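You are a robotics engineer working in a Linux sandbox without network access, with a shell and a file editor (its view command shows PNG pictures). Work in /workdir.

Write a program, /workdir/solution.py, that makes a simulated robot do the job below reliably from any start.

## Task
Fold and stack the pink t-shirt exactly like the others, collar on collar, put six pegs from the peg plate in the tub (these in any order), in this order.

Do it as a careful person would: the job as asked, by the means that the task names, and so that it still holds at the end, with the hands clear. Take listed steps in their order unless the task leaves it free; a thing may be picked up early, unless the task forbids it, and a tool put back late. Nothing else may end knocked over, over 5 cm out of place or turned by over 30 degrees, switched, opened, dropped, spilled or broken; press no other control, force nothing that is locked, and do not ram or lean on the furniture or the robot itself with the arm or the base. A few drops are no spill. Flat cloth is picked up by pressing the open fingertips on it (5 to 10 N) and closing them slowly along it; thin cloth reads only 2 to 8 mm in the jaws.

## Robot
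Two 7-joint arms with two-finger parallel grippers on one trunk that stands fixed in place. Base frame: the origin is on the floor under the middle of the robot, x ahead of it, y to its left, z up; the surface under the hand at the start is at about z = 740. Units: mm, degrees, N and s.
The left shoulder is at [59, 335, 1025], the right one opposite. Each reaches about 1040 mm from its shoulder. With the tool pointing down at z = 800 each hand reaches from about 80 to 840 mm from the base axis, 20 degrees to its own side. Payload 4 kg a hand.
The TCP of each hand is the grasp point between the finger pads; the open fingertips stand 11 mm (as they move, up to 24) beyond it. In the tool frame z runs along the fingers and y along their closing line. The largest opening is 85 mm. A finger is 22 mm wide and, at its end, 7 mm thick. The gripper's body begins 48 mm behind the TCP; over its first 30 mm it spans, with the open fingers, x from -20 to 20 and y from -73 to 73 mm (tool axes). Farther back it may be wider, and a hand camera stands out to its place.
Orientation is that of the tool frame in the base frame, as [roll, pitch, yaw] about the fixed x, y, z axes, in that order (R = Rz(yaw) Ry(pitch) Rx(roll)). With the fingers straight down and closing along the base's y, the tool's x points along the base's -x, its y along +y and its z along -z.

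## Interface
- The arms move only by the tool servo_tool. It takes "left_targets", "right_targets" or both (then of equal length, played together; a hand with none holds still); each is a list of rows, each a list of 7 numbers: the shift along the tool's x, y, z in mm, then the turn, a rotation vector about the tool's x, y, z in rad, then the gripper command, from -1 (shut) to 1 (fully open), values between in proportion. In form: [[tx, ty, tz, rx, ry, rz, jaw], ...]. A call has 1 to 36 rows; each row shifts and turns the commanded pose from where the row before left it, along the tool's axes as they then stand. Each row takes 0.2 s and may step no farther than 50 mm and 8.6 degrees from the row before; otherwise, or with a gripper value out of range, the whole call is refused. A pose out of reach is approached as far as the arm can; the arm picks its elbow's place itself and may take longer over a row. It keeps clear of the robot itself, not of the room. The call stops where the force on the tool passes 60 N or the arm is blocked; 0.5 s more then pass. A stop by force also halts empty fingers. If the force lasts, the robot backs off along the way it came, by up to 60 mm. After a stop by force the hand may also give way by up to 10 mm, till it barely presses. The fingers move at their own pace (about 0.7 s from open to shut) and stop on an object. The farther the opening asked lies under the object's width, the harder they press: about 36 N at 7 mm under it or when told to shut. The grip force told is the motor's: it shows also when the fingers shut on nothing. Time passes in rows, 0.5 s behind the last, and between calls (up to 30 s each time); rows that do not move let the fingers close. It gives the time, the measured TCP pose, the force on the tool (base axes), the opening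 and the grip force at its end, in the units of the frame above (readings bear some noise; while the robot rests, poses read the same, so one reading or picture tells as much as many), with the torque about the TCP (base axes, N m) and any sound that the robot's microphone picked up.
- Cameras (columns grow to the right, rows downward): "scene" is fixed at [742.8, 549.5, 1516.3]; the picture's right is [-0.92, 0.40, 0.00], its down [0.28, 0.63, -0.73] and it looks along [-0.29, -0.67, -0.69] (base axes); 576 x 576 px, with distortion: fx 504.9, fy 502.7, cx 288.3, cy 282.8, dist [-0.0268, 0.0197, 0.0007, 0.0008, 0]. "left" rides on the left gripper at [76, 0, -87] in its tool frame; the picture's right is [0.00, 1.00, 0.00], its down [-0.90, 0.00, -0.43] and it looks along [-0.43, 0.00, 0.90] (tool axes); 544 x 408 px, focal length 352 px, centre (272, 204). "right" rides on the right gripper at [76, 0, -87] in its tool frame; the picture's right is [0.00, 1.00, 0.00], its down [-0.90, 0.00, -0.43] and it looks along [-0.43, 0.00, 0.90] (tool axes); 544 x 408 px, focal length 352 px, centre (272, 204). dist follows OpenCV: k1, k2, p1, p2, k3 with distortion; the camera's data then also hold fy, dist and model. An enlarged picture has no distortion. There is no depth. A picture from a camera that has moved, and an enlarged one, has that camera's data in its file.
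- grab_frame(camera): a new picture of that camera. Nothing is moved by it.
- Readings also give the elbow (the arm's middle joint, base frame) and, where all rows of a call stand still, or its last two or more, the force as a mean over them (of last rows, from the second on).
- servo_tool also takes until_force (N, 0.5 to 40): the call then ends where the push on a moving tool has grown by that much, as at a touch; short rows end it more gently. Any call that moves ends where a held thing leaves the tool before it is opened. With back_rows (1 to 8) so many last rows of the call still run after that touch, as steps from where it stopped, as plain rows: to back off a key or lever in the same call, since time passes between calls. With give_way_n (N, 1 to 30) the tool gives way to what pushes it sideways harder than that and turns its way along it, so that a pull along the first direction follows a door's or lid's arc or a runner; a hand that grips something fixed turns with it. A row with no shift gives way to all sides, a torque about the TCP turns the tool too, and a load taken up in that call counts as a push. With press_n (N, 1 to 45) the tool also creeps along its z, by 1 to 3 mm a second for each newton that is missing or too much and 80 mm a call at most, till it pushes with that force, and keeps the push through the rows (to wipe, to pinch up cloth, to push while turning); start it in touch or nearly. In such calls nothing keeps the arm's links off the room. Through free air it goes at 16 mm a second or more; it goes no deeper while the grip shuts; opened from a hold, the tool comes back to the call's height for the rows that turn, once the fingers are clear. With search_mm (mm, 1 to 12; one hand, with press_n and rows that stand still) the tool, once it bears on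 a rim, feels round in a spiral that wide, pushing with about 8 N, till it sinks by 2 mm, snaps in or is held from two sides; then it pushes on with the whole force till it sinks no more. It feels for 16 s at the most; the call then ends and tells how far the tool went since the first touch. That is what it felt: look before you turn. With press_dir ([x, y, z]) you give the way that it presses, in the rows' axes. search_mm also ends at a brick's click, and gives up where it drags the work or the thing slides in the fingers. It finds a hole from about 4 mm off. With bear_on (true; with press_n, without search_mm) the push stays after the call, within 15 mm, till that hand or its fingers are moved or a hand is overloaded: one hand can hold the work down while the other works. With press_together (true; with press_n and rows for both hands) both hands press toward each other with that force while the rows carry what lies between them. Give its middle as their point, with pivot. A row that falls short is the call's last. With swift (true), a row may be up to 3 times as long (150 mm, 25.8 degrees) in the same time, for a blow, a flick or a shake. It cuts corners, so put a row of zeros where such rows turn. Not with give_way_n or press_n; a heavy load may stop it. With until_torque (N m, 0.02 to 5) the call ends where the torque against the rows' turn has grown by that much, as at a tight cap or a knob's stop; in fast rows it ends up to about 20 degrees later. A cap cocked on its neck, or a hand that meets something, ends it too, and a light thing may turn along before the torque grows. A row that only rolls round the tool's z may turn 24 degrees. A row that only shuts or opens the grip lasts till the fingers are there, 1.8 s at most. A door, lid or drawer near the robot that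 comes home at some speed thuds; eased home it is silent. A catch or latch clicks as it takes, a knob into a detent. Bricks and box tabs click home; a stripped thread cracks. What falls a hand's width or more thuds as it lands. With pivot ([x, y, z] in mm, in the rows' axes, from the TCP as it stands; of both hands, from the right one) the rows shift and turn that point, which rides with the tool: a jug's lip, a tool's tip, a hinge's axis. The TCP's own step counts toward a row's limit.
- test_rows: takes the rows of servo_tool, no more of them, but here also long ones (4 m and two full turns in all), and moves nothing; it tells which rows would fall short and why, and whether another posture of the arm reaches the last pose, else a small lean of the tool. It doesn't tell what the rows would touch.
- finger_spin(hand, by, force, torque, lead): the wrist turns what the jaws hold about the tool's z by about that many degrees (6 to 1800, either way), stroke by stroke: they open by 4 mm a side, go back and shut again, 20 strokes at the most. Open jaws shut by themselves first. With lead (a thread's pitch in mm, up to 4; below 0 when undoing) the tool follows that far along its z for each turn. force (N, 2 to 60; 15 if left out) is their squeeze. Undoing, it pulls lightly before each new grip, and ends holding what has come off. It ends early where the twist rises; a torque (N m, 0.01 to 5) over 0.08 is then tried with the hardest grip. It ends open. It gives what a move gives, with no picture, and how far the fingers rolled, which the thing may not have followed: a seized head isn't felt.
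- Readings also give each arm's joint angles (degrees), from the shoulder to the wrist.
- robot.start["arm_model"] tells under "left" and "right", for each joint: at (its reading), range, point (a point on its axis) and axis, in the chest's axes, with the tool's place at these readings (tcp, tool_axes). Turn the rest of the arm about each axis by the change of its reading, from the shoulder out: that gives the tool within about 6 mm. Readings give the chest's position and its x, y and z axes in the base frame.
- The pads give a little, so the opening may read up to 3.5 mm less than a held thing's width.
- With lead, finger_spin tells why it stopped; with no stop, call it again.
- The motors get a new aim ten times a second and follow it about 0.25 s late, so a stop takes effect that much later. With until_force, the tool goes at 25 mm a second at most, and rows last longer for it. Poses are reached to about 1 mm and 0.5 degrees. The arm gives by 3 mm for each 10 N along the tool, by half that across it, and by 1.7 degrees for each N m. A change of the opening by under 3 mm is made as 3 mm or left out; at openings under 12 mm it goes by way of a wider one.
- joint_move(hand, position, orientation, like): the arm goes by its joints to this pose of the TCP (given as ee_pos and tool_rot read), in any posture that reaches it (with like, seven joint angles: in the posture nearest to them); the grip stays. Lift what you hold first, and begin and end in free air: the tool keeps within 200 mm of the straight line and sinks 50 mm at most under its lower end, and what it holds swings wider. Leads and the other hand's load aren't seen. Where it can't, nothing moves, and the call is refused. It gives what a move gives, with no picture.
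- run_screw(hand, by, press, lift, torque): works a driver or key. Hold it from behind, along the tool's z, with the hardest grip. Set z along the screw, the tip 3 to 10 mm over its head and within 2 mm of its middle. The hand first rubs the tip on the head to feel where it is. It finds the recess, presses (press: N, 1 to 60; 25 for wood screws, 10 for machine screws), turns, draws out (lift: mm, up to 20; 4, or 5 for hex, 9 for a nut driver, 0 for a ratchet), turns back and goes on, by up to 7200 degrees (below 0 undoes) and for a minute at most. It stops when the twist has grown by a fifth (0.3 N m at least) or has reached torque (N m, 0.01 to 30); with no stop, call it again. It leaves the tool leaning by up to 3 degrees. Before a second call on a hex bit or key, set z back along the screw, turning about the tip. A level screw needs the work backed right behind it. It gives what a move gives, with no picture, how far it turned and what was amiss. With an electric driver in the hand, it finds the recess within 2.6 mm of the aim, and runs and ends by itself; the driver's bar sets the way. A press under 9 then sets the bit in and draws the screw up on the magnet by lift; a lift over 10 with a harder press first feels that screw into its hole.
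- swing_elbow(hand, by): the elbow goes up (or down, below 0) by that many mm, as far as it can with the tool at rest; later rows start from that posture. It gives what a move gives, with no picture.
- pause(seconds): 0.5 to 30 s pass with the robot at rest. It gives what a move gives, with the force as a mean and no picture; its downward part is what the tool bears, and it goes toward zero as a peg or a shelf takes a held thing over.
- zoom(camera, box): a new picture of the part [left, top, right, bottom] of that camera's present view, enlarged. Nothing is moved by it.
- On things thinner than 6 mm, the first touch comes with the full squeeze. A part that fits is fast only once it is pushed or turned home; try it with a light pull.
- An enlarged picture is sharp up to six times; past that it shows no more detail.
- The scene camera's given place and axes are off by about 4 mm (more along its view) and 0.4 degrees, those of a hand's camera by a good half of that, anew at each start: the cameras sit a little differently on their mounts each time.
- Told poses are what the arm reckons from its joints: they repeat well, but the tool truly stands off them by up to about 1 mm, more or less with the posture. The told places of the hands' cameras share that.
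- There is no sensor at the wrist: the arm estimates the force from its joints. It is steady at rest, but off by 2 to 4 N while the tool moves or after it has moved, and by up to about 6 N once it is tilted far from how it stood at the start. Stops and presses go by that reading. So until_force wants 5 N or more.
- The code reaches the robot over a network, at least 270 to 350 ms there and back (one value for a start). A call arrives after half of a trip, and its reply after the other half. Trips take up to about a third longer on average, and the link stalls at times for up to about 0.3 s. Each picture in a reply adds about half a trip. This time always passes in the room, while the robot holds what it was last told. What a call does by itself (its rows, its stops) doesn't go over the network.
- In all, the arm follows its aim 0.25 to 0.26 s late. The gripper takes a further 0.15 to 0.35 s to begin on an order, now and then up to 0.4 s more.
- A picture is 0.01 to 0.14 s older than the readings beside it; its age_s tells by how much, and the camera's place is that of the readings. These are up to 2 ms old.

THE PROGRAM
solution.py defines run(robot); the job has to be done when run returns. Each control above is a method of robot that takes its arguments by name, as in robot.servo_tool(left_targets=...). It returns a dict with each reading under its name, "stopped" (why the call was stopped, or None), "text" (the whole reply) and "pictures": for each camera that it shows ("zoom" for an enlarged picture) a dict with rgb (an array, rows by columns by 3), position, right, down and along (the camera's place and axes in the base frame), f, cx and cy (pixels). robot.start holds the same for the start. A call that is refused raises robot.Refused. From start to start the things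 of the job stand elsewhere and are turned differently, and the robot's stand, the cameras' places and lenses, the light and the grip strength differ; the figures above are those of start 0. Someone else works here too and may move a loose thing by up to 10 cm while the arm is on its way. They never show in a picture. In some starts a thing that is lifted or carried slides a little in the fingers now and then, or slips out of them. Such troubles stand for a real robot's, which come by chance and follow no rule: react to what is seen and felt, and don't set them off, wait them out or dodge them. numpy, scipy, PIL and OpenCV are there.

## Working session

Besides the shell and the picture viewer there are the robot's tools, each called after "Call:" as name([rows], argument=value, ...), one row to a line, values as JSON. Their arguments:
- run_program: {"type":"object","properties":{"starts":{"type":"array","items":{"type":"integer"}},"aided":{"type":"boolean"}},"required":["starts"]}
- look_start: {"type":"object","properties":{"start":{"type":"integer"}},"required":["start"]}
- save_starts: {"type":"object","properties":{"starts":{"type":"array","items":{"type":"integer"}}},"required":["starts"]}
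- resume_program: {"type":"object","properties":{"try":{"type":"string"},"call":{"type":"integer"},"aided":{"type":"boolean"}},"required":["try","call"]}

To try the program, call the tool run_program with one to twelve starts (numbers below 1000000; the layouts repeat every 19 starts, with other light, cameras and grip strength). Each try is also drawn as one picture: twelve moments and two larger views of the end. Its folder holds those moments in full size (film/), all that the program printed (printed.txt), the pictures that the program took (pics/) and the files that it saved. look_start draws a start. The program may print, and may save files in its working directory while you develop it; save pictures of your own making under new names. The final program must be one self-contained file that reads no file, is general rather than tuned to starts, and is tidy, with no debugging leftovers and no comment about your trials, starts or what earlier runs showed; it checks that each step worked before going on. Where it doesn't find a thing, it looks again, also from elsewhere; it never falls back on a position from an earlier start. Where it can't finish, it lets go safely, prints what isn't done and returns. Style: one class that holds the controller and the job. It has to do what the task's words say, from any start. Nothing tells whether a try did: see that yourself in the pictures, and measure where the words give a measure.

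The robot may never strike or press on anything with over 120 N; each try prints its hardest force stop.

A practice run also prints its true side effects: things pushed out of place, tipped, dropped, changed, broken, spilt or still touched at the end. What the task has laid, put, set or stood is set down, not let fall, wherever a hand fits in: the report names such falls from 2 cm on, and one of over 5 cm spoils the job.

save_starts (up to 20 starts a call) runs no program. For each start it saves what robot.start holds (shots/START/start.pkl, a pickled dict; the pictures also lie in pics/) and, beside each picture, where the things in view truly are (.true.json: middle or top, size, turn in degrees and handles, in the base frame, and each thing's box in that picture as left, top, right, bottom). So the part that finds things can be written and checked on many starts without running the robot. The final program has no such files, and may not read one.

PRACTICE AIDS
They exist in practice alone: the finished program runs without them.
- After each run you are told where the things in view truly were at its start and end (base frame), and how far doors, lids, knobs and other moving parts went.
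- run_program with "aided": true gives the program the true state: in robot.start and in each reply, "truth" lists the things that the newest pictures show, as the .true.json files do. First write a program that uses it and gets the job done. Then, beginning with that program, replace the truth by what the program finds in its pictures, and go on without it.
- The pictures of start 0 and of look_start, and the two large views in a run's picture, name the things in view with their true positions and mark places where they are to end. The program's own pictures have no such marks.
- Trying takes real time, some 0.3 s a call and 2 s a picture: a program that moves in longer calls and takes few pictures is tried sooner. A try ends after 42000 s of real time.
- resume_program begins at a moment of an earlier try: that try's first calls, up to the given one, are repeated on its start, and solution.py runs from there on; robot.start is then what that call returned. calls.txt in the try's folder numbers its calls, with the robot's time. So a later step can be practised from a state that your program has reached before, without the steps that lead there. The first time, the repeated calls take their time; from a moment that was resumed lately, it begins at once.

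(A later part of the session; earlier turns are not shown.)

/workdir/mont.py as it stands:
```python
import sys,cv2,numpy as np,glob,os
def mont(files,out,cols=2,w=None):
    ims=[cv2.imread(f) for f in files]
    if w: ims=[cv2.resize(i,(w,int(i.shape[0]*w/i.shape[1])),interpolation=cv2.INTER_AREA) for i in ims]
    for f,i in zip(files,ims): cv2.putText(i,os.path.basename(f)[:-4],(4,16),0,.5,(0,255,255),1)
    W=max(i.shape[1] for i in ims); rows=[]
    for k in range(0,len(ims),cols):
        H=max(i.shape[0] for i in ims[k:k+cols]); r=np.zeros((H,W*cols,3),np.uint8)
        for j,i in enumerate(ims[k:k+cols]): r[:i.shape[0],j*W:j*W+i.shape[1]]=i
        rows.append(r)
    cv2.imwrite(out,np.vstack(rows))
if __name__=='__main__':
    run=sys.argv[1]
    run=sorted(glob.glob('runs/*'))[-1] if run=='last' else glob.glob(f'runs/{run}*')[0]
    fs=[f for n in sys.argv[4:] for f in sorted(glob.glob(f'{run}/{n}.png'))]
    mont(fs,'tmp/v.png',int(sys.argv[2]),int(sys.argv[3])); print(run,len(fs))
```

```bash
cd /workdir; for r in $(ls -d runs/* | tail -6); do echo $r $(head -1 $r/printed.txt) $(tail -1 $r/printed.txt); done; sed 's/| l.*| r/|/' runs/005*/printed.txt
```

```text
runs/005_start0 1798673263.4643605 1798673337.870844
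runs/005_start1 1798673272.2080047 1798673345.1832378
runs/005_start12 1798673271.8699675 1798673340.7067237
runs/005_start13 1798673270.4918025 1798673342.2077506
runs/005_start17 1798673268.1730828 1798673336.4600759
runs/005_start2 1798673269.7875822 1798673330.1530626
1798673263.4643605
[     4s t=3.1]  | [479.7, -299.5, 999.6] [-180.0, -0.2, -0.2] F[-1.7, 0.4, -0.2] o85.0 
[     6s t=5.0]  | [479.2, -301.3, 800.2] [179.8, 0.3, 0.2] F[-0.7, 0.0, -0.1] o42.1 
[     8s t=6.0]  | [480.1, -299.6, 769.5] [-179.8, 0.2, 0.2] F[-0.6, -0.9, 0.1] o42.1 
[    10s t=7.6] until | [481.0, -299.2, 762.4] [-179.8, 0.0, 0.2] F[-0.6, -0.3, 0.7] o42.1 stopped in row 4 (right hand): the force on the tool changed by as much as was asked; the commanded pose now lies on the row's line, as far along as the tool got
[    12s t=8.9] pause | [479.9, -299.2, 762.5] [-179.9, -0.2, -0.1] F[-0.7, -0.5, -0.5] o42.1 
[    14s t=10.4] -3 | [480.0, -299.2, 762.4] [-180.0, -0.2, -0.1] F[-2.2, -0.5, 6.2] o42.5 
[    17s t=11.9] zero | [480.0, -299.2, 762.4] [-180.0, -0.2, -0.1] F[-2.1, -0.5, 6.1] o42.5 
[    20s t=13.3] zero | [480.0, -299.2, 762.4] [-180.0, -0.2, -0.1] F[-2.2, -0.6, 6.2] o42.5 
[    22s t=14.8] +20 | [480.4, -299.4, 779.4] [-180.0, -0.1, -0.2] F[-0.3, -0.2, -0.5] o42.1 
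[    23s t=15.8] near | [479.0, -300.2, 764.3] [179.9, 0.1, 0.4] F[-0.5, 0.0, 0.0] o42.1 
[    37s t=24.7] press close | [480.6, -299.5, 764.2] [180.0, -0.1, 0.2] F[-0.1, -1.0, 6.5] o0.0 
time_s: 24.7
left_ee_pos: [508.2, 192.1, 1021.5]
left_tool_rot: [179.9, 0.0, 180.0]
left_contact_force: [0.1, -0.5, 1.1]
left_mean force: [-0.05, -0.45, 1.01]
left_torque: [0.24, -0.06, -0.06]
left_opening: 85.0
left_grasp_force: 0.1
left_joint angles: [-13.7, 31.8, -52.0, 80.5, 25.1, 79.7, 141.5]
left_elbow: [270.0, 389.0, 1385.1]
right_ee_pos: [480.6, -299.5, 764.2]
right_tool_rot: [180.0, -0.1, 0.2]
right_contact_force: [-0.1, -1.0, 6.5]
right_mean force: [-0.68, -0.89, 6.79]
right_torque: [0.12, -0.14, -0.13]
right_opening: 0.0
right_grasp_force: 1.0
right_joint angles: [27.5, 43.6, 34.9, 112.3, -41.0, 37.0, 34.1]
right_elbow: [322.9, -200.0, 1326.9]
right joints allow a turn about the tool's z of: [230.0, -240.0]
chest position: [-0.2, 0.2, 1024.7]
chest axes: [[1.0, 0.0, 0.0001], [0.0, 1.0, -0.0001], [-0.0001, 0.0001, 1.0]]
[    40s t=26.2] up | [479.2, -300.6, 796.7] [180.0, 0.4, 0.0] F[-1.0, -0.6, -0.6] o85.0 
[    44s t=29.4] until open | [479.9, -299.6, 751.2] [179.8, 0.0, 0.0] F[-1.4, -0.4, 0.8] o85.0 stopped in row 11 (right hand): the force on the tool changed by as much as was asked; the commanded pose now lies on the row's line, as far along as the tool got
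[    48s t=32.4] tilt | [680.3, -300.5, 799.8] [-179.6, -40.0, -0.4] F[-1.6, 0.1, -0.4] o34.3 
[    52s t=35.1] until tilt | [680.0, -301.2, 765.3] [-179.7, -39.9, -0.4] F[-0.3, -0.2, 0.0] o34.3 stopped in row 9 (right hand): the force on the tool changed by as much as was asked; the commanded pose now lies on the row's line, as far along as the tool got
[    54s t=37.0] swift up | [679.7, -298.4, 900.5] [-179.8, -40.2, -0.1] F[-0.9, 0.1, -1.1] o34.3 
[    59s t=40.5] swift up | [680.5, -299.8, 1349.9] [179.8, -44.7, 0.0] F[-0.9, -0.5, -1.1] o34.3 
[    62s t=43.0] swift back | [379.9, -300.9, 1349.1] [-179.9, -45.7, -0.3] F[-0.8, 0.7, 0.5] o34.3 
[    64s t=44.3] pause | [380.3, -300.5, 1348.7] [-179.9, -45.1, -0.3] F[0.3, 0.2, 0.4] o34.3 
[    69s t=47.4] plain | [678.7, -299.2, 1351.4] [179.8, -45.2, 0.4] F[0.1, -0.9, -0.8] o34.3 
[    72s t=48.8] pause | [678.7, -299.3, 1351.4] [179.8, -45.1, 0.4] F[0.0, -0.9, -0.8] o34.3 
[    74s t=50.6] again | [681.2, -299.2, 1349.0] [179.8, -45.1, 0.4] F[-0.3, -0.4, -0.1] o34.3 
1798673337.870844
1798673272.2080047
[     5s t=3.1]  | [479.6, -300.6, 1000.6] [-179.8, 0.1, -0.4] F[-0.8, -1.5, 0.6] o85.3 
[     7s t=5.0]  | [480.3, -300.6, 799.4] [179.6, -0.2, 0.4] F[-0.5, -0.6, 0.5] o42.5 
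[     9s t=6.0]  | [480.2, -298.8, 770.3] [-179.9, 0.1, -0.1] F[-0.6, -0.2, 0.6] o42.5 
[    12s t=7.5] until | [480.9, -299.3, 762.1] [180.0, 0.0, -0.1] F[-0.7, 0.5, 2.1] o42.5 stopped in row 4 (right hand): the force on the tool changed by as much as was asked; the commanded pose now lies on the row's line, as far along as the tool got
[    14s t=8.8] pause | [481.0, -299.3, 762.1] [-179.9, 0.0, -0.1] F[-0.5, 0.3, 1.4] o42.5 
[    16s t=10.2] -3 | [481.0, -299.3, 762.0] [-179.9, -0.1, 0.0] F[-0.4, 0.9, 7.4] o42.5 
[    19s t=11.6] zero | [481.0, -299.3, 762.0] [-179.9, -0.1, 0.0] F[-0.3, 0.9, 7.4] o42.5 
[    21s t=13.0] zero | [481.0, -299.3, 762.0] [-179.9, -0.1, 0.0] F[-0.4, 1.0, 7.3] o42.5 
[    23s t=14.4] +20 | [480.7, -299.7, 779.5] [-179.9, 0.0, -0.1] F[0.0, -0.7, -0.8] o42.5 
[    24s t=15.4] near | [479.7, -299.9, 764.6] [-180.0, 0.1, 0.5] F[0.0, -0.6, 1.4] o42.5 
[    37s t=24.1] press close | [480.0, -300.4, 763.7] [179.9, -0.1, 0.2] F[-0.1, -2.3, 6.9] o0.0 
time_s: 24.1
left_ee_pos: [497.8, 217.8, 1010.3]
left_tool_rot: [180.0, 0.0, -179.9]
left_contact_force: [-0.5, -1.0, -0.9]
left_mean force: [-0.52, -0.96, -0.99]
left_torque: [-0.04, -0.1, 0.13]
left_opening: 85.3
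left_grasp_force: 0.0
left_joint angles: [-12.8, 26.8, -41.6, 85.7, 18.1, 74.3, 149.3]
left_elbow: [239.8, 378.2, 1402.1]
right_ee_pos: [480.0, -300.4, 763.7]
right_tool_rot: [179.9, -0.1, 0.2]
right_contact_force: [-0.1, -2.3, 6.9]
right_mean force: [-0.33, -2.0, 6.75]
right_torque: [0.34, -0.05, 0.03]
right_opening: 0.0
right_grasp_force: 1.8
right_joint angles: [27.5, 43.6, 34.9, 112.4, -41.0, 36.9, 34.3]
right_elbow: [323.1, -200.0, 1327.0]
right joints allow a turn about the tool's z of: [230.0, -240.0]
chest position: [-0.1, 0.1, 1024.8]
chest axes: [[1.0, 0.0, 0.0001], [0.0, 1.0, 0.0], [-0.0001, 0.0, 1.0]]
[    40s t=25.6] up | [479.2, -299.0, 798.2] [179.9, 0.3, 0.2] F[-0.1, -0.3, 0.0] o85.3 
[    44s t=28.7] until open | [480.3, -300.4, 750.9] [-180.0, 0.0, 0.2] F[-1.0, -0.7, 3.0] o85.3 stopped in row 12 (right hand): the force on the tool changed by as much as was asked; the commanded pose now lies on the row's line, as far along as the tool got
[    47s t=30.9] tilt | [680.7, -301.8, 800.7] [-179.7, -39.9, -0.8] F[-2.9, -0.8, 1.4] o34.0 
[    51s t=33.7] until tilt | [680.3, -300.6, 764.8] [-179.7, -40.2, -0.7] F[-2.5, -0.7, 2.5] o34.0 stopped in row 10 (right hand): the force on the tool changed by as much as was asked; the commanded pose now lies on the row's line, as far along as the tool got
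[    54s t=36.1] swift up | [679.3, -300.2, 899.1] [-179.8, -40.2, -0.5] F[-3.3, -0.9, 1.6] o34.0 
[    59s t=39.0] swift up | [681.0, -299.7, 1350.5] [-179.7, -44.8, -0.1] F[-3.3, -0.9, 0.8] o34.0 
[    63s t=41.6] swift back | [379.3, -301.0, 1349.5] [179.8, -45.5, 0.0] F[-1.7, -1.1, 1.4] o34.0 
[    66s t=42.9] pause | [379.8, -299.9, 1349.0] [179.8, -45.1, 0.0] F[-1.7, -1.5, 1.6] o34.0 
[    70s t=45.3] plain | [680.6, -300.0, 1350.6] [179.7, -45.0, 0.0] F[-2.9, -1.9, 2.2] o34.0 
[    72s t=46.6] pause | [680.2, -299.7, 1350.1] [179.8, -45.2, 0.0] F[-2.6, -2.3, 1.5] o34.0 
[    73s t=47.6] again | [680.0, -300.0, 1350.2] [-179.5, -44.9, 0.1] F[-2.8, -1.8, 1.8] o34.0 
1798673345.1832378
1798673271.8699675
[     5s t=3.1]  | [480.1, -299.8, 1000.2] [180.0, 0.1, -0.3] F[0.8, -0.9, 2.8] o85.3 
[     7s t=5.0]  | [479.5, -300.5, 800.0] [-179.8, 0.0, 0.1] F[-0.7, -0.3, 2.7] o43.2 
[     9s t=6.1]  | [480.7, -299.7, 769.7] [179.7, -0.2, 0.1] F[2.9, -0.6, 1.1] o43.2 
[    12s t=7.6] until | [479.9, -300.4, 762.5] [179.7, -0.1, 0.1] F[1.9, 0.7, 2.4] o43.2 stopped in row 3 (right hand): the force on the tool changed by as much as was asked; the commanded pose now lies on the row's line, as far along as the tool got
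[    13s t=9.0] pause | [480.9, -300.2, 762.6] [-179.9, 0.1, 0.1] F[0.5, 0.5, 3.0] o43.2 
[    16s t=10.5] -3 | [481.0, -299.9, 762.4] [-179.9, 0.0, 0.1] F[-0.3, 1.2, 8.7] o43.6 
[    18s t=11.9] zero | [481.0, -299.9, 762.4] [-179.9, 0.0, 0.1] F[-0.2, 1.2, 8.7] o43.6 
[    21s t=13.4] zero | [481.0, -299.9, 762.4] [-179.9, 0.0, 0.1] F[-0.2, 1.3, 8.7] o43.6 
[    23s t=15.1] +20 | [480.0, -299.9, 779.1] [179.8, -0.1, 0.1] F[1.5, -1.5, 2.1] o43.2 
[    24s t=16.1] near | [480.7, -299.9, 764.9] [-179.9, 0.1, 0.1] F[-0.1, -0.8, 1.0] o43.2 
[    31s t=20.5] press close | [480.6, -300.2, 764.2] [-180.0, -0.2, 0.0] F[2.8, 0.6, 6.3] o0.0 
time_s: 20.5
left_ee_pos: [508.8, 189.6, 1010.1]
left_tool_rot: [-180.0, 0.0, -180.0]
left_contact_force: [0.0, 0.0, 0.7]
left_mean force: [0.08, 0.2, 0.85]
left_torque: [0.04, -0.08, 0.23]
left_opening: 85.3
left_grasp_force: 0.0
left_joint angles: [-6.8, 28.7, -38.6, 82.0, 18.0, 75.6, 147.2]
left_elbow: [255.8, 360.1, 1396.0]
right_ee_pos: [480.6, -300.2, 764.2]
right_tool_rot: [-180.0, -0.2, 0.0]
right_contact_force: [2.8, 0.6, 6.3]
right_mean force: [0.9, -0.36, 6.75]
right_torque: [-0.04, 0.33, -0.07]
right_opening: 0.0
right_grasp_force: 18.6
right_joint angles: [27.9, 43.8, 35.6, 112.4, -41.8, 37.3, 34.8]
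right_elbow: [323.1, -198.0, 1326.0]
right joints allow a turn about the tool's z of: [230.0, -240.0]
chest position: [-0.2, 0.0, 1024.8]
chest axes: [[1.0, 0.0, 0.0001], [0.0, 1.0, 0.0], [-0.0001, 0.0, 1.0]]
[    33s t=22.0] up | [479.1, -300.3, 799.3] [180.0, 0.1, 0.0] F[1.2, 0.8, 1.3] o85.3 
[    38s t=25.2] until open | [480.5, -301.0, 751.2] [180.0, 0.1, 0.0] F[-0.4, -0.6, 4.6] o85.3 stopped in row 12 (right hand): the force on the tool changed by as much as was asked; the commanded pose now lies on the row's line, as far along as the tool got
[    42s t=28.2] tilt | [679.3, -298.7, 800.1] [180.0, -39.8, -0.1] F[3.1, -2.2, 2.6] o33.8 
[    46s t=31.1] until tilt | [680.1, -298.4, 765.9] [180.0, -40.0, 0.0] F[3.1, -1.3, 3.0] o33.8 stopped in row 10 (right hand): the force on the tool changed by as much as was asked; the commanded pose now lies on the row's line, as far along as the tool got
[    48s t=33.1] swift up | [680.3, -300.7, 899.9] [-179.9, -40.0, 0.0] F[3.1, -0.8, 3.4] o33.8 
[    53s t=37.0] swift up | [680.7, -300.3, 1350.0] [-179.7, -44.9, -0.6] F[3.5, -0.8, 2.5] o33.8 
[    58s t=40.0] swift back | [379.4, -302.5, 1349.1] [179.8, -45.3, 0.2] F[3.2, -2.2, 2.1] o33.8 
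[    60s t=41.4] pause | [380.4, -301.9, 1349.2] [179.7, -45.0, 0.3] F[3.6, -1.1, 1.3] o33.8 
[    64s t=44.0] plain | [679.8, -299.7, 1351.6] [179.7, -44.9, 0.3] F[3.2, -0.4, 2.8] o33.8 
[    67s t=45.3] pause | [679.5, -298.9, 1350.6] [179.7, -45.0, 0.3] F[2.5, -0.2, 2.3] o33.8 
[    69s t=46.4] again | [680.3, -299.6, 1349.8] [-179.7, -44.8, -0.1] F[3.5, -0.6, 2.7] o33.8 
1798673340.7067237
1798673270.4918025
[     5s t=3.1]  | [480.3, -299.4, 1000.0] [-179.8, -0.1, 0.0] F[1.0, 0.5, 0.6] o85.2 
[     7s t=5.0]  | [479.5, -301.4, 800.3] [179.8, 0.2, -0.2] F[2.2, 0.4, -0.1] o42.4 
[     9s t=6.0]  | [480.5, -300.0, 769.6] [179.8, 0.2, 0.0] F[-0.3, 0.3, -1.7] o42.4 
[    12s t=7.5] until | [480.0, -300.6, 762.2] [-179.8, -0.1, -0.1] F[-0.5, 0.1, 0.9] o42.4 stopped in row 3 (right hand): the force on the tool changed by as much as was asked; the commanded pose now lies on the row's line, as far along as the tool got
[    14s t=8.8] pause | [480.2, -300.6, 762.3] [-179.8, -0.2, -0.1] F[-0.6, -0.1, 0.1] o42.4 
[    16s t=10.3] -3 | [480.3, -300.3, 762.1] [-180.0, 0.0, 0.3] F[-2.3, -0.2, 6.4] o42.4 
[    19s t=11.7] zero | [480.3, -300.3, 762.1] [-180.0, 0.0, 0.3] F[-2.3, -0.3, 6.3] o42.4 
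[    21s t=13.2] zero | [480.3, -300.3, 762.1] [-180.0, 0.0, 0.3] F[-2.3, -0.2, 6.1] o42.4 
[    23s t=14.6] +20 | [479.5, -300.1, 779.2] [179.9, 0.0, 0.3] F[0.4, 0.7, -0.9] o42.4 
[    25s t=15.6] near | [480.1, -299.8, 764.8] [179.9, 0.0, -0.2] F[0.2, 0.2, 0.9] o42.4 
[    38s t=24.4] press close | [480.6, -300.1, 763.9] [180.0, -0.1, -0.2] F[-0.9, -0.5, 8.2] o0.0 
time_s: 24.4
left_ee_pos: [500.4, 212.1, 1061.1]
left_tool_rot: [-179.9, 0.1, -180.0]
left_contact_force: [-0.6, 0.1, 0.6]
left_mean force: [-0.64, 0.06, 0.65]
left_torque: [0.08, -0.19, 0.05]
left_opening: 85.2
left_grasp_force: 0.0
left_joint angles: [-19.3, 30.3, -58.2, 77.5, 25.5, 85.6, 142.9]
left_elbow: [253.2, 406.2, 1391.0]
right_ee_pos: [480.6, -300.1, 763.9]
right_tool_rot: [180.0, -0.1, -0.2]
right_contact_force: [-0.9, -0.5, 8.2]
right_mean force: [-0.62, -0.26, 7.0]
right_torque: [0.04, 0.16, 0.08]
right_opening: 0.0
right_grasp_force: 10.7
right_joint angles: [24.0, 42.3, 29.5, 112.2, -35.7, 34.6, 29.1]
right_elbow: [323.1, -218.8, 1333.9]
right joints allow a turn about the tool's z of: [230.0, -240.0]
chest position: [0.0, -0.1, 1024.8]
chest axes: [[1.0, 0.0, 0.0001], [0.0, 1.0, -0.0001], [-0.0001, 0.0001, 1.0]]
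[    41s t=25.9] up | [479.9, -300.4, 797.9] [-179.9, -0.2, 0.2] F[0.6, 1.2, -0.8] o85.2 
[    45s t=29.1] until open | [478.9, -299.4, 750.9] [-180.0, 0.3, 0.1] F[-0.1, 1.3, 1.4] o85.2 stopped in row 12 (right hand): the force on the tool changed by as much as was asked; the commanded pose now lies on the row's line, as far along as the tool got
[    47s t=31.1] tilt | [680.8, -300.6, 799.6] [179.8, -39.8, -0.1] F[-0.2, -0.1, -0.8] o33.6 
[    51s t=33.8] until tilt | [681.1, -300.4, 764.6] [179.9, -39.9, -0.2] F[0.3, 0.1, 0.3] o33.6 stopped in row 9 (right hand): the force on the tool changed by as much as was asked; the commanded pose now lies on the row's line, as far along as the tool got
[    54s t=36.0] swift up | [678.9, -300.7, 899.4] [179.9, -39.9, -0.2] F[0.9, 0.8, 0.4] o33.6 
[    59s t=39.5] swift up | [680.2, -299.4, 1350.9] [179.9, -45.2, 0.1] F[0.9, -0.4, 0.4] o33.6 
[    62s t=41.7] swift back | [379.4, -299.8, 1349.7] [180.0, -45.3, 0.1] F[2.1, 0.4, -0.4] o33.6 
[    64s t=43.0] pause | [379.9, -300.3, 1350.2] [-179.9, -44.9, 0.0] F[1.1, -0.4, -0.1] o33.6 
[    68s t=45.4] plain | [679.9, -300.2, 1348.5] [-180.0, -44.7, 0.0] F[1.6, -0.5, -0.4] o33.6 
[    70s t=46.7] pause | [680.0, -300.1, 1350.0] [-179.9, -44.9, 0.0] F[1.6, -0.8, 0.0] o33.6 
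[    72s t=47.8] again | [680.1, -300.1, 1349.9] [-179.9, -44.9, 0.0] F[1.6, -0.7, 0.0] o33.6 
1798673342.2077506
1798673268.1730828
[     4s t=3.2]  | [479.8, -299.6, 1000.6] [-179.8, -0.2, -0.1] F[-0.7, -0.5, -0.4] o85.2 
[     6s t=4.5]  | [479.3, -301.4, 799.7] [179.7, 0.5, -0.1] F[0.3, -0.2, -0.6] o42.8 
[     8s t=5.5]  | [480.4, -299.0, 770.0] [-179.9, -0.3, 0.0] F[-0.2, 0.7, 1.1] o42.8 
[    10s t=7.1] until | [480.0, -300.0, 762.1] [-180.0, -0.3, -0.1] F[-0.9, -1.2, 1.1] o42.8 stopped in row 4 (right hand): the force on the tool changed by as much as was asked; the commanded pose now lies on the row's line, as far along as the tool got
[    12s t=8.5] pause | [480.2, -299.9, 762.2] [-179.9, -0.3, -0.1] F[-0.9, -1.1, 0.4] o42.8 
[    15s t=9.9] -3 | [480.3, -299.9, 762.0] [180.0, 0.1, 0.3] F[-3.1, 0.9, 7.9] o42.8 
[    17s t=11.3] zero | [480.3, -299.9, 762.0] [180.0, 0.1, 0.3] F[-3.1, 0.8, 7.9] o42.8 
[    20s t=12.7] zero | [480.3, -299.9, 762.0] [180.0, 0.1, 0.3] F[-3.1, 0.8, 7.8] o42.8 
[    22s t=14.2] +20 | [480.2, -300.2, 778.9] [-179.9, 0.1, 0.3] F[0.8, -0.7, 0.3] o42.8 
[    23s t=15.3] near | [479.6, -299.9, 765.3] [-179.9, 0.1, -0.2] F[-0.6, 0.0, 0.7] o42.8 
[    29s t=19.1] press close | [480.6, -300.2, 763.9] [180.0, -0.3, 0.1] F[0.8, -0.7, 6.0] o0.0 
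time_s: 19.1
left_ee_pos: [508.0, 191.9, 1034.6]
left_tool_rot: [180.0, -0.1, -179.9]
left_contact_force: [0.4, -1.2, -0.8]
left_mean force: [0.3, -1.17, -0.7]
left_torque: [0.22, -0.02, -0.06]
left_opening: 85.2
left_grasp_force: 0.1
left_joint angles: [-3.0, 26.0, -31.7, 79.1, 13.6, 78.7, 151.2]
left_elbow: [241.0, 346.1, 1404.1]
right_ee_pos: [480.6, -300.2, 763.9]
right_tool_rot: [180.0, -0.3, 0.1]
right_contact_force: [0.8, -0.7, 6.0]
right_mean force: [-0.49, -0.32, 6.9]
right_torque: [-0.12, 0.08, 0.06]
right_opening: 0.0
right_grasp_force: 29.5
right_joint angles: [30.1, 44.8, 39.0, 112.6, -45.2, 38.7, 37.9]
right_elbow: [322.1, -185.8, 1321.0]
right joints allow a turn about the tool's z of: [230.0, -240.0]
chest position: [0.0, 0.0, 1025.0]
chest axes: [[1.0, 0.0, 0.0001], [0.0, 1.0, 0.0], [-0.0001, 0.0, 1.0]]
[    31s t=20.7] up | [479.0, -299.3, 797.2] [179.8, 0.2, -0.2] F[-0.1, 0.0, 0.4] o85.2 
[    35s t=23.8] until open | [480.2, -299.4, 750.9] [179.9, 0.2, -0.1] F[-0.4, 0.7, 1.9] o85.2 stopped in row 12 (right hand): the force on the tool changed by as much as was asked; the commanded pose now lies on the row's line, as far along as the tool got
[    39s t=26.6] tilt | [680.4, -300.5, 800.2] [-179.9, -40.2, 0.3] F[-1.7, 2.0, -0.4] o33.6 
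[    43s t=29.4] until tilt | [680.0, -300.1, 764.7] [-179.9, -40.2, 0.3] F[-1.2, 0.8, 1.0] o33.6 stopped in row 10 (right hand): the force on the tool changed by as much as was asked; the commanded pose now lies on the row's line, as far along as the tool got
[    47s t=32.1] swift up | [679.7, -300.0, 899.7] [-179.9, -40.2, 0.3] F[-0.5, 0.7, -0.4] o33.6 
[    52s t=35.8] swift up | [681.4, -300.2, 1349.5] [-179.7, -44.6, -0.3] F[0.3, 1.0, -1.1] o33.6 
[    57s t=39.9] swift back | [380.3, -299.3, 1348.5] [179.8, -45.3, 0.2] F[-0.8, 1.2, -1.1] o33.6 
[    59s t=41.2] pause | [380.3, -299.3, 1348.6] [179.8, -45.3, 0.2] F[-0.8, 1.2, -1.0] o33.6 
[    63s t=44.1] plain | [681.2, -300.4, 1349.2] [-180.0, -45.0, -0.1] F[-0.4, -0.1, -0.5] o33.6 
[    65s t=45.4] pause | [679.9, -300.3, 1350.1] [-180.0, -45.0, -0.1] F[-0.7, 1.1, 0.6] o33.6 
[    68s t=47.2] again | [679.6, -301.3, 1350.0] [-180.0, -45.0, -0.1] F[0.0, 1.3, 0.9] o33.6 
1798673336.4600759
1798673269.7875822
[     4s t=3.0]  | [480.1, -299.3, 999.9] [-179.9, -0.3, -0.2] F[-0.2, -1.0, 1.1] o85.0 
[     7s t=4.8]  | [478.4, -301.9, 800.2] [180.0, 0.4, 0.1] F[-0.8, 1.0, 0.2] o42.5 
[     8s t=6.0]  | [480.1, -299.9, 769.3] [179.6, -0.2, 0.1] F[0.0, 0.3, 1.7] o42.5 
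[    11s t=7.5] until | [480.9, -299.8, 762.4] [-179.9, -0.2, 0.1] F[-1.2, 1.3, 3.1] o42.5 stopped in row 4 (right hand): the force on the tool changed by as much as was asked; the commanded pose now lies on the row's line, as far along as the tool got
[    13s t=8.8] pause | [480.8, -300.0, 762.4] [-179.9, -0.2, 0.1] F[-1.1, 0.9, 2.5] o42.5 
[    15s t=10.3] -3 | [481.0, -299.9, 762.2] [180.0, 0.2, 0.0] F[-2.6, 0.9, 8.4] o42.5 
[    18s t=11.8] zero | [481.0, -299.9, 762.2] [180.0, 0.1, 0.0] F[-2.7, 0.9, 8.3] o42.5 
[    20s t=13.2] zero | [481.0, -299.9, 762.2] [180.0, 0.1, 0.0] F[-2.7, 0.8, 8.3] o42.5 
[    22s t=14.7] +20 | [480.0, -299.1, 779.3] [180.0, 0.3, 0.1] F[-0.2, -0.5, -0.4] o42.5 
[    24s t=15.7] near | [480.4, -300.5, 765.4] [-179.9, -0.2, -0.4] F[-0.5, 0.2, -0.4] o42.5 
[    27s t=18.1] press close | [480.8, -301.3, 764.2] [-180.0, -0.2, -0.2] F[-1.4, 0.3, 0.3] o23.0 stopped in row 5 (right hand): the held thing left the tool; the commanded pose is now the measured one
time_s: 18.1
left_ee_pos: [432.4, 155.6, 1098.9]
left_tool_rot: [-180.0, -0.1, -179.9]
left_contact_force: [-1.3, -0.2, 0.5]
left_mean force: [-1.03, 0.24, 0.39]
left_torque: [0.25, -0.11, -0.1]
left_opening: 85.0
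left_grasp_force: 0.0
left_joint angles: [8.3, 14.9, -22.4, 80.6, 5.6, 85.6, 149.5]
left_elbow: [166.0, 320.0, 1432.1]
right_ee_pos: [480.8, -301.3, 764.2]
right_tool_rot: [-180.0, -0.2, -0.2]
right_contact_force: [-1.4, 0.3, 0.3]
right_mean force: [-1.62, 0.91, 6.63]
right_torque: [-0.13, -0.26, 0.15]
right_opening: 23.0
right_grasp_force: 0.1
right_joint angles: [35.9, 48.6, 49.1, 112.6, -53.5, 44.8, 45.0]
right_elbow: [323.0, -149.2, 1300.0]
right joints allow a turn about the tool's z of: [230.0, -240.0]
chest position: [-0.1, 0.0, 1025.0]
chest axes: [[1.0, 0.0, 0.0], [0.0, 1.0, 0.0], [0.0, 0.0, 1.0]]
stopped in row 5 (right hand): the held thing left the tool; the commanded pose is now the measured one
[    29s t=19.7] up | [479.5, -299.8, 799.8] [-180.0, -0.1, -0.2] F[-1.2, 0.7, -0.4] o85.0 
[    33s t=22.8] until open | [479.8, -300.2, 750.8] [-180.0, 0.0, 0.2] F[0.5, 0.0, 1.7] o85.0 stopped in row 12 (right hand): the force on the tool changed by as much as was asked; the commanded pose now lies on the row's line, as far along as the tool got
[    37s t=25.3] tilt | [681.2, -298.9, 800.2] [179.9, -39.7, 0.1] F[-2.4, 2.2, 3.2] o33.9 
[    41s t=28.3] until tilt | [680.9, -300.2, 765.0] [-180.0, -39.8, 0.1] F[-1.4, 2.3, 4.4] o33.9 stopped in row 10 (right hand): the force on the tool changed by as much as was asked; the commanded pose now lies on the row's line, as far along as the tool got
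[    44s t=30.4] swift up | [679.2, -299.8, 900.6] [-180.0, -39.9, 0.1] F[-1.3, 2.3, 2.9] o33.9 
[    48s t=33.1] swift up | [679.2, -299.4, 1350.0] [-179.7, -45.0, -0.5] F[-1.2, 1.6, 3.3] o33.9 
[    51s t=35.7] swift back | [379.9, -302.5, 1348.9] [179.8, -45.3, 0.5] F[-1.0, 0.8, 2.8] o33.9 
[    53s t=37.1] pause | [379.9, -302.5, 1349.1] [179.7, -45.0, 0.5] F[-1.4, 0.9, 2.7] o33.9 
[    56s t=39.5] plain | [679.9, -300.8, 1349.6] [179.9, -44.6, -0.2] F[-1.9, 1.6, 3.2] o33.9 
[    58s t=40.9] pause | [679.9, -300.5, 1349.8] [179.9, -44.9, -0.2] F[-2.2, 1.6, 2.7] o33.9 
[    60s t=42.0] again | [679.8, -299.6, 1350.8] [179.9, -44.9, 0.4] F[-2.7, 0.6, 2.7] o33.9 
1798673330.1530626
```

```bash
cd /workdir
cat > core.py <<'EOF'
import numpy as np, cv2
from scipy import ndimage
from scipy.spatial.transform import Rotation

HANDS = ("left", "right")
SHOULDER = {"left": np.array([59.0, 335.0, 1025.0]), "right": np.array([59.0, -335.0, 1025.0])}
UPPER_ARM, FOREARM, WRIST_TO_TCP = 421.0, 314.0, 310.0
CAMERA_IN_TOOL = np.array([76.0, 0.0, -87.0])

def unit(deg):
    return np.array([np.cos(np.radians(deg)), np.sin(np.radians(deg))])
def bearing(v):
    return float(np.degrees(np.arctan2(v[1], v[0])))
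def wrap(deg, period=360.0):
    return (deg + period / 2) % period - period / 2
def norm(v):
    return float(np.linalg.norm(v))

class Core:
    """A pose is (x, y, z, az, lean x, lean y, opening)."""
    def __init__(self, robot):
        self.robot = robot
        self.now = robot.start
        self.table = 740.0
        self.aim = {h: self.measured(h, 180.0 if h == "right" else -180.0) for h in HANDS}

    @staticmethod
    def axes(pose):
        c, s = unit(pose[3])
        upright = np.array([[c, s, 0.0], [s, -c, 0.0], [0.0, 0.0, -1.0]])
        return Rotation.from_rotvec([pose[5], -pose[4], 0.0], degrees=True).as_matrix() @ upright

    def measured(self, hand, near_az):
        axes = Rotation.from_euler("xyz", self.now[hand + "_tool_rot"], degrees=True).as_matrix()
        z = axes[:, 2]
        lean = z[:2] / max(norm(z[:2]), 1e-9) * np.degrees(np.arctan2(norm(z[:2]), -z[2]))
        upright = Rotation.from_rotvec([-lean[1], lean[0], 0.0], degrees=True).as_matrix() @ axes
        az = near_az + wrap(bearing(upright[:2, 0]) - near_az)
        return np.array([*self.now[hand + "_ee_pos"], az, *lean, self.now[hand + "_opening"]])

    def strain(self, hand, pose):
        """How far (mm or degrees) a pose lies outside the arm's comfortable range; 0 inside."""
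        z = self.axes(pose)[:, 2]
        arm = pose[:3] - WRIST_TO_TCP * z - SHOULDER[hand]
        d = norm(arm)
        if not 275 <= d <= 712:
            return max(275 - d, d - 712)
        u = arm / d
        up = np.array([0.0, 0.0, 1.0]) - u[2] * u
        along = (d * d + FOREARM ** 2 - UPPER_ARM ** 2) / (2 * d)
        fore = along * u - np.sqrt(FOREARM ** 2 - along ** 2) * up / norm(up)
        return max(0.0, np.degrees(np.arccos(np.clip(fore @ z / FOREARM, -1, 1))) - 106)

    def outward(self, hand, point):
        return bearing(np.asarray(point[:2]) - SHOULDER[hand][:2])

    def pose(self, hand, point, az=None, opening=None, lean=0.0):
        """The pose at a point with the least lean (away from the shoulder) that the arm allows."""
        out = self.outward(hand, point)
        az = self.aim[hand][3] if az is None else az
        opening = self.aim[hand][6] if opening is None else opening
        options = [np.array([*point, az, *(t * unit(out)), opening])
                   for t in sorted(range(-45, 111, 3), key=lambda t: abs(t - lean))]
        for option in options:
            if self.strain(hand, option) == 0:
                return option
        return min(options, key=lambda option: self.strain(hand, option))

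    def shifted(self, pose, by=(0, 0, 0), opening=None):
        pose = pose.copy()
        pose[:3] += by
        if opening is not None:
            pose[6] = opening
        return pose

    def move(self, routes, step=48.0, **options):
        """Takes the hands through their waypoints together. A waypoint may be (pose, step)."""
        swift = step > 50
        turn = 24.0 if swift else 8.0
        routes = {h: r if isinstance(r, list) else [r] for h, r in routes.items()}
        paths = {h: [self.aim[h]] for h in routes}
        for k in range(max(len(r) for r in routes.values())):
            goals, rows = {}, 1
            for h, route in routes.items():
                goal = route[min(k, len(route) - 1)]
                goal, pace = goal if isinstance(goal, tuple) else (goal, step)
                change = goal - paths[h][-1]
                rows = max(rows, norm(change[:3]) / pace, (abs(change[3]) + norm(change[4:6])) / turn)
                goals[h] = goal
            for h, goal in goals.items():
                part = np.linspace(paths[h][-1], goal, int(np.ceil(rows - 1e-6)) + 1)[1:]
                part[:, 6] = goal[6]
                paths[h].extend(part)
        if swift:
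            options["swift"] = True
        count = len(next(iter(paths.values()))) - 1
        for first in range(0, count, 36):
            parts = {h: p[first:first + 37] for h, p in paths.items()}
            self.now = self.robot.servo_tool(**{h + "_targets": self.rows(p) for h, p in parts.items()}, **options)
            short = any("out of reach" in key for key in self.now)
            for h, part in parts.items():
                self.aim[h] = part[-1].copy()
                if self.now["stopped"] or short or "press_n" in options:
                    self.aim[h][:6] = self.measured(h, self.az_by_path(h, part))[:6]
            self.moved()
            if self.now["stopped"]:
                return False
        return not short

    def az_by_path(self, hand, path):
        here = np.array(self.now[hand + "_ee_pos"])
        return min(path, key=lambda p: norm(p[:3] - here))[3]

    def rows(self, path):
        rows = []
        for a, b in zip(path, path[1:]):
            axes = self.axes(a)
            turn = Rotation.from_matrix(axes.T @ self.axes(b)).as_rotvec()
            rows.append([float(v) for v in (*(axes.T @ (b[:3] - a[:3])), *turn, np.clip(b[6] / 42.5 - 1, -1, 1))])
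        return rows

    def moved(self):
        pass

    @staticmethod
    def tip_length(opening):
        return 24.2 - 57.15 * (1 - np.sqrt(1 - (opening / 114.3 - 0.103) ** 2))

    def touch_pose(self, hand, spot, across, opening, z=None, slack=30):
        """The pose whose fingertips stand on a spot and close along the bearing `across`, or nearly."""
        z = self.table if z is None else z
        out = self.outward(hand, spot)
        best = None
        for off in sorted(range(-slack, slack + 1, 10), key=abs):
            for side in (90, -90):
                az = out + wrap(across + off + side - out)
                if abs(az - out) > 150:
                    continue
                for tilt in (0, 8, -8, 16, -16, 24, -24, 30, 36, 42, 48, 54):
                    c, s = unit(tilt)
                    tip = self.tip_length(opening)
                    edge = np.sign(tilt) * 9.0
                    back = tip * s - edge * c * min(1.0, abs(tilt) / 16)
                    pose = np.array([*(np.asarray(spot[:2]) - back * unit(az)), z + tip * c + edge * s, az, *(tilt * unit(az)), opening])
                    strain = self.strain(hand, pose)
                    cost = 10 * strain + abs(off) + 0.5 * abs(tilt) + 0.1 * abs(az - out)
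                    if best is None or cost < best[0]:
                        best = (cost, pose)
                    if strain == 0:
                        break
        return best[1]
EOF
cat > dev.py <<'EOF'
import os, time, pickle, re, traceback
from core import *
OFF={0:(0,0),1:(-50,0),2:(-50,0),3:(0,50),4:(-100,250),5:(0,350),6:(100,-150),7:(-50,300),8:(0,150),9:(-50,100),10:(-100,450),11:(0,-250),12:(-50,0),13:(-50,0),14:(0,100),15:(50,100),16:(-50,100),17:(50,0),18:(0,50)}
class DevMixin:
    def dev_init(s):
        s.t0=time.time(); s.f=open('log.txt','a'); s.start=int(re.search(r'start(\d+)',os.getcwd()).group(1)); s.off=np.array(OFF[s.start%19],float); s.np=0; s.tag=''; s.ncall=0
    def log(s,*a): print(*a,file=s.f,flush=True)
    def shirt(s):
        for t in s.now.get('truth') or []:
            if t['name'].startswith('pink'): return t
    def moved(s):
        l=s.now; i=lambda v:' '.join(str(int(round(x))) for x in v); t=s.shirt()
        msg=[l['stopped'] or '']+[k[:25]+':'+str(v)[:110] for k,v in l.items() if 'out of reach' in k or 'sound' in k or 'heard' in k]
        s.log(f"{time.time()-s.t0:5.0f} t{l['time_s']:6.1f} {s.tag:8}",*(f"|{h[0]} {i(l[h+'_ee_pos'])} F {i(l[h+'_contact_force'])} o{l[h+'_opening']:.1f}" for h in HANDS),('|C '+', '.join(i(c) for c in t['own_corners']+[t['neck']])+f" open{t['lies_open']}") if t and 'own_corners' in t else '',*(m[:150] for m in msg))
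    def pic(s,cam,name='',box=None):
        r=s.robot.zoom(camera=cam,box=box) if box else s.robot.grab_frame(camera=cam)
        p=r['pictures']['zoom' if box else cam]
        if r.get('truth'): s.now['truth']=r['truth']
        n=f'p{s.np:02d}{name}'; s.np+=1
        pickle.dump({'pic':p,'truth':r.get('truth'),'aim':dict(s.aim)},open(n+'.pkl','wb')); cv2.imwrite(n+'.png',p['rgb'][:,:,::-1]); return p
class Dev(DevMixin,Core):
    def __init__(s,robot):
        Core.__init__(s,robot); s.dev_init()
        s.c=np.array([525,-335])+s.off
    def P(s,x,y): return np.array([x,y])+s.off
    def corners(s): return np.array(s.shirt()['own_corners'],float)
    def unwind(s):
        s.move({'right':s.pose('right',(450,-330,1100),0),'left':s.pose('left',(450,300,1100),0)},140)
    def park_pose(s,h,op=85): return s.pose(h,(430,260 if h=='left' else -600,1150),-20 if h=='left' else -20,op,lean=20)
    def view_pose(s,h='right'):
        return np.array([s.c[0]-70,s.c[1],1310,0,25,0,85.])
    def look(s,name='',park=True):
        s.move({'right':s.view_pose(),**({'left':s.park_pose('left')} if park else {})},140); return s.pic('right',name)
    def pinch(s,spots,opening=40,press=3.0,rate=10):
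        "spots: hand->(xy,across)"
        T={h:s.touch_pose(h,xy,a,opening) for h,(xy,a) in spots.items()}
        s.move({h:s.shifted(t,(0,0,70)) for h,t in T.items()},140)
        R={}
        for h,t in T.items():
            R[h]=[s.shifted(t,(0,0,12)),(s.shifted(t,(0,0,-press)),8),s.shifted(t,(0,0,-press))]
            for o in list(np.arange(opening-rate,0,-rate))+[0,0]:
                R[h].append(s.shifted(t,(0,0,-press+s.tip_length(o)-s.tip_length(opening)),o))
        s.move(R); return T
    def grab_heap(s,h='right'):
        c=np.array(s.shirt()['centre']); out=s.outward(h,c)
        g=s.pose(h,(c[0]-6,c[1],825),out,85,lean=35)
        s.move({h:[s.pose(h,(c[0]-80,c[1]-20,1000),out,85,lean=35)]},140)
        s.move({h:[s.shifted(g,(-30,-10,50)),(g,30),s.shifted(g,opening=0),s.shifted(g,(-15,0,60),0)]})
        s.move({h:[s.pose(h,(c[0]-60,c[1],1130),out,0,lean=35)]},100)
def guard(fn):
    def run(robot):
        d=Dev(robot)
        try: fn(d)
        except Exception: d.log(traceback.format_exc()); print('EXC')
    return run
EOF
cat > solution.py <<'EOF'
import sys
sys.path.insert(0,'/workdir')
from dev import *
def two_lay(d,span,length,name):
    c=d.c; near=d.P(275,0)[0]
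    def both(x,z,sp=span,ln=45):
        return {h:d.pose(h,(x,c[1]+sg*sp/2,z),None,0,lean=ln) for h,sg in (('left',1),('right',-1))}
    pts=[both(near+length+10,740+length+40),both(near+length-20,740+length-30),both(near+length*.55,740+length*.45,ln=25),both(near+30,790,ln=0)]
    d.move({h:pts[0][h] for h in HANDS}); d.pic('scene',name+'h')
    d.move({h:[p[h] for p in pts[1:]] for h in HANDS},40)
def release(d,hs):
    d.move({h:[d.shifted(d.aim[h],opening=60),d.shifted(d.aim[h],(0,0,90),60)] for h in hs})
def sleeves(d,az,mode):
    d.unwind(); d.tag='heap'; d.grab_heap()
    d.tag='lay'
    d.move({'right':[d.pose('right',(*d.P(420,-335),1100),az,0)]},100)
    d.move({'right':[d.pose('right',(*d.P(420,-335),1010),az,0),d.pose('right',(*d.P(560,-335),900),az,0),d.pose('right',(*d.P(680,-335),810),az,0)]})
    release(d,['right']); d.look('a')
    C=d.corners(); cen=np.array(d.shirt()['neck'][:2]); S=sorted(C[2:],key=lambda p:-p[1]); sp={}
    for h,p in zip(HANDS,S):
        u=p[:2]-cen; u/=norm(u)
        sp[h]=(p[:2]-u*18,bearing(u)+(90 if mode==0 else 0))
    d.tag='pinch'; d.pinch(sp); d.pic('left','g'); d.pic('right','g')
    d.tag='lift'
    d.move({h:[d.shifted(d.aim[h],(0,0,60)),d.pose(h,(d.c[0],d.c[1]+sg*190,1230),None,0,lean=30)] for h,sg in (('left',1),('right',-1))})
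    d.pic('scene','b'); d.tag='stretch'
    d.move({h:d.shifted(d.aim[h],(0,sg*110,0)) for h,sg in (('left',1),('right',-1))},10,until_force=5)
    d.pic('scene','c'); span=d.aim['left'][1]-d.aim['right'][1]-15; d.log('span',span)
    d.tag='lay2'; two_lay(d,span,440,'d'); release(d,HANDS); d.look('e'); d.pic('scene','f')
def diagonal(d):
    d.unwind(); d.tag='heap'; d.grab_heap()
    hold,free='right','left'
    for k,(top,a,b) in enumerate(((1100,(400,-200),(520,-420)),(1400,(640,-500),(440,-250)))):
        d.tag=f'hang{k}'
        d.move({hold:d.pose(hold,(*d.P(*a),top),None,0),free:d.park_pose(free)},100); d.pic('scene','a')
        C=d.corners(); i=int(np.argmin(C[:,2])); L=top-C[i,2]; d.log('lowest',i,L)
        a=d.P(*a); u=d.P(*b)-a; u/=norm(u)
        d.move({hold:[d.pose(hold,(*a,740+L-10),None,0),d.pose(hold,(*(a+u*(L*.6)),740+L*.55),None,0)]}); d.pic('scene','b')
        C=d.corners(); d.tag='pinch'; d.pinch({free:(C[i,:2]+u*18,bearing(u)+90)}); d.pic(free,'g')
        if k==0:
            d.move({hold:[d.shifted(d.aim[hold],opening=85),d.shifted(d.aim[hold],(0,0,120),85)]})
            d.move({free:d.shifted(d.aim[free],(0,0,60)),hold:d.park_pose(hold)},100); hold,free=free,hold
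    d.tag='lift'
    d.move({h:[d.shifted(d.aim[h],(0,0,60)),d.pose(h,(d.c[0]+80,d.c[1]+sg*220,1200),None,0,lean=30)] for h,sg in (('left',1),('right',-1))})
    d.tag='stretch'
    d.move({h:d.shifted(d.aim[h],(0,sg*130,0)) for h,sg in (('left',1),('right',-1))},10,until_force=5)
    d.pic('scene','c'); span=d.aim['left'][1]-d.aim['right'][1]-15; d.log('span',span)
    d.tag='lay2'; two_lay(d,span,380,'d'); release(d,HANDS); d.look('e'); d.pic('scene','f')
@guard
def run(d):
    k=d.start//19
    if k<3: sleeves(d,(90,-90,90)[k],(0,0,1)[k])
    else: diagonal(d)
EOF
```

```text
(no output)
```

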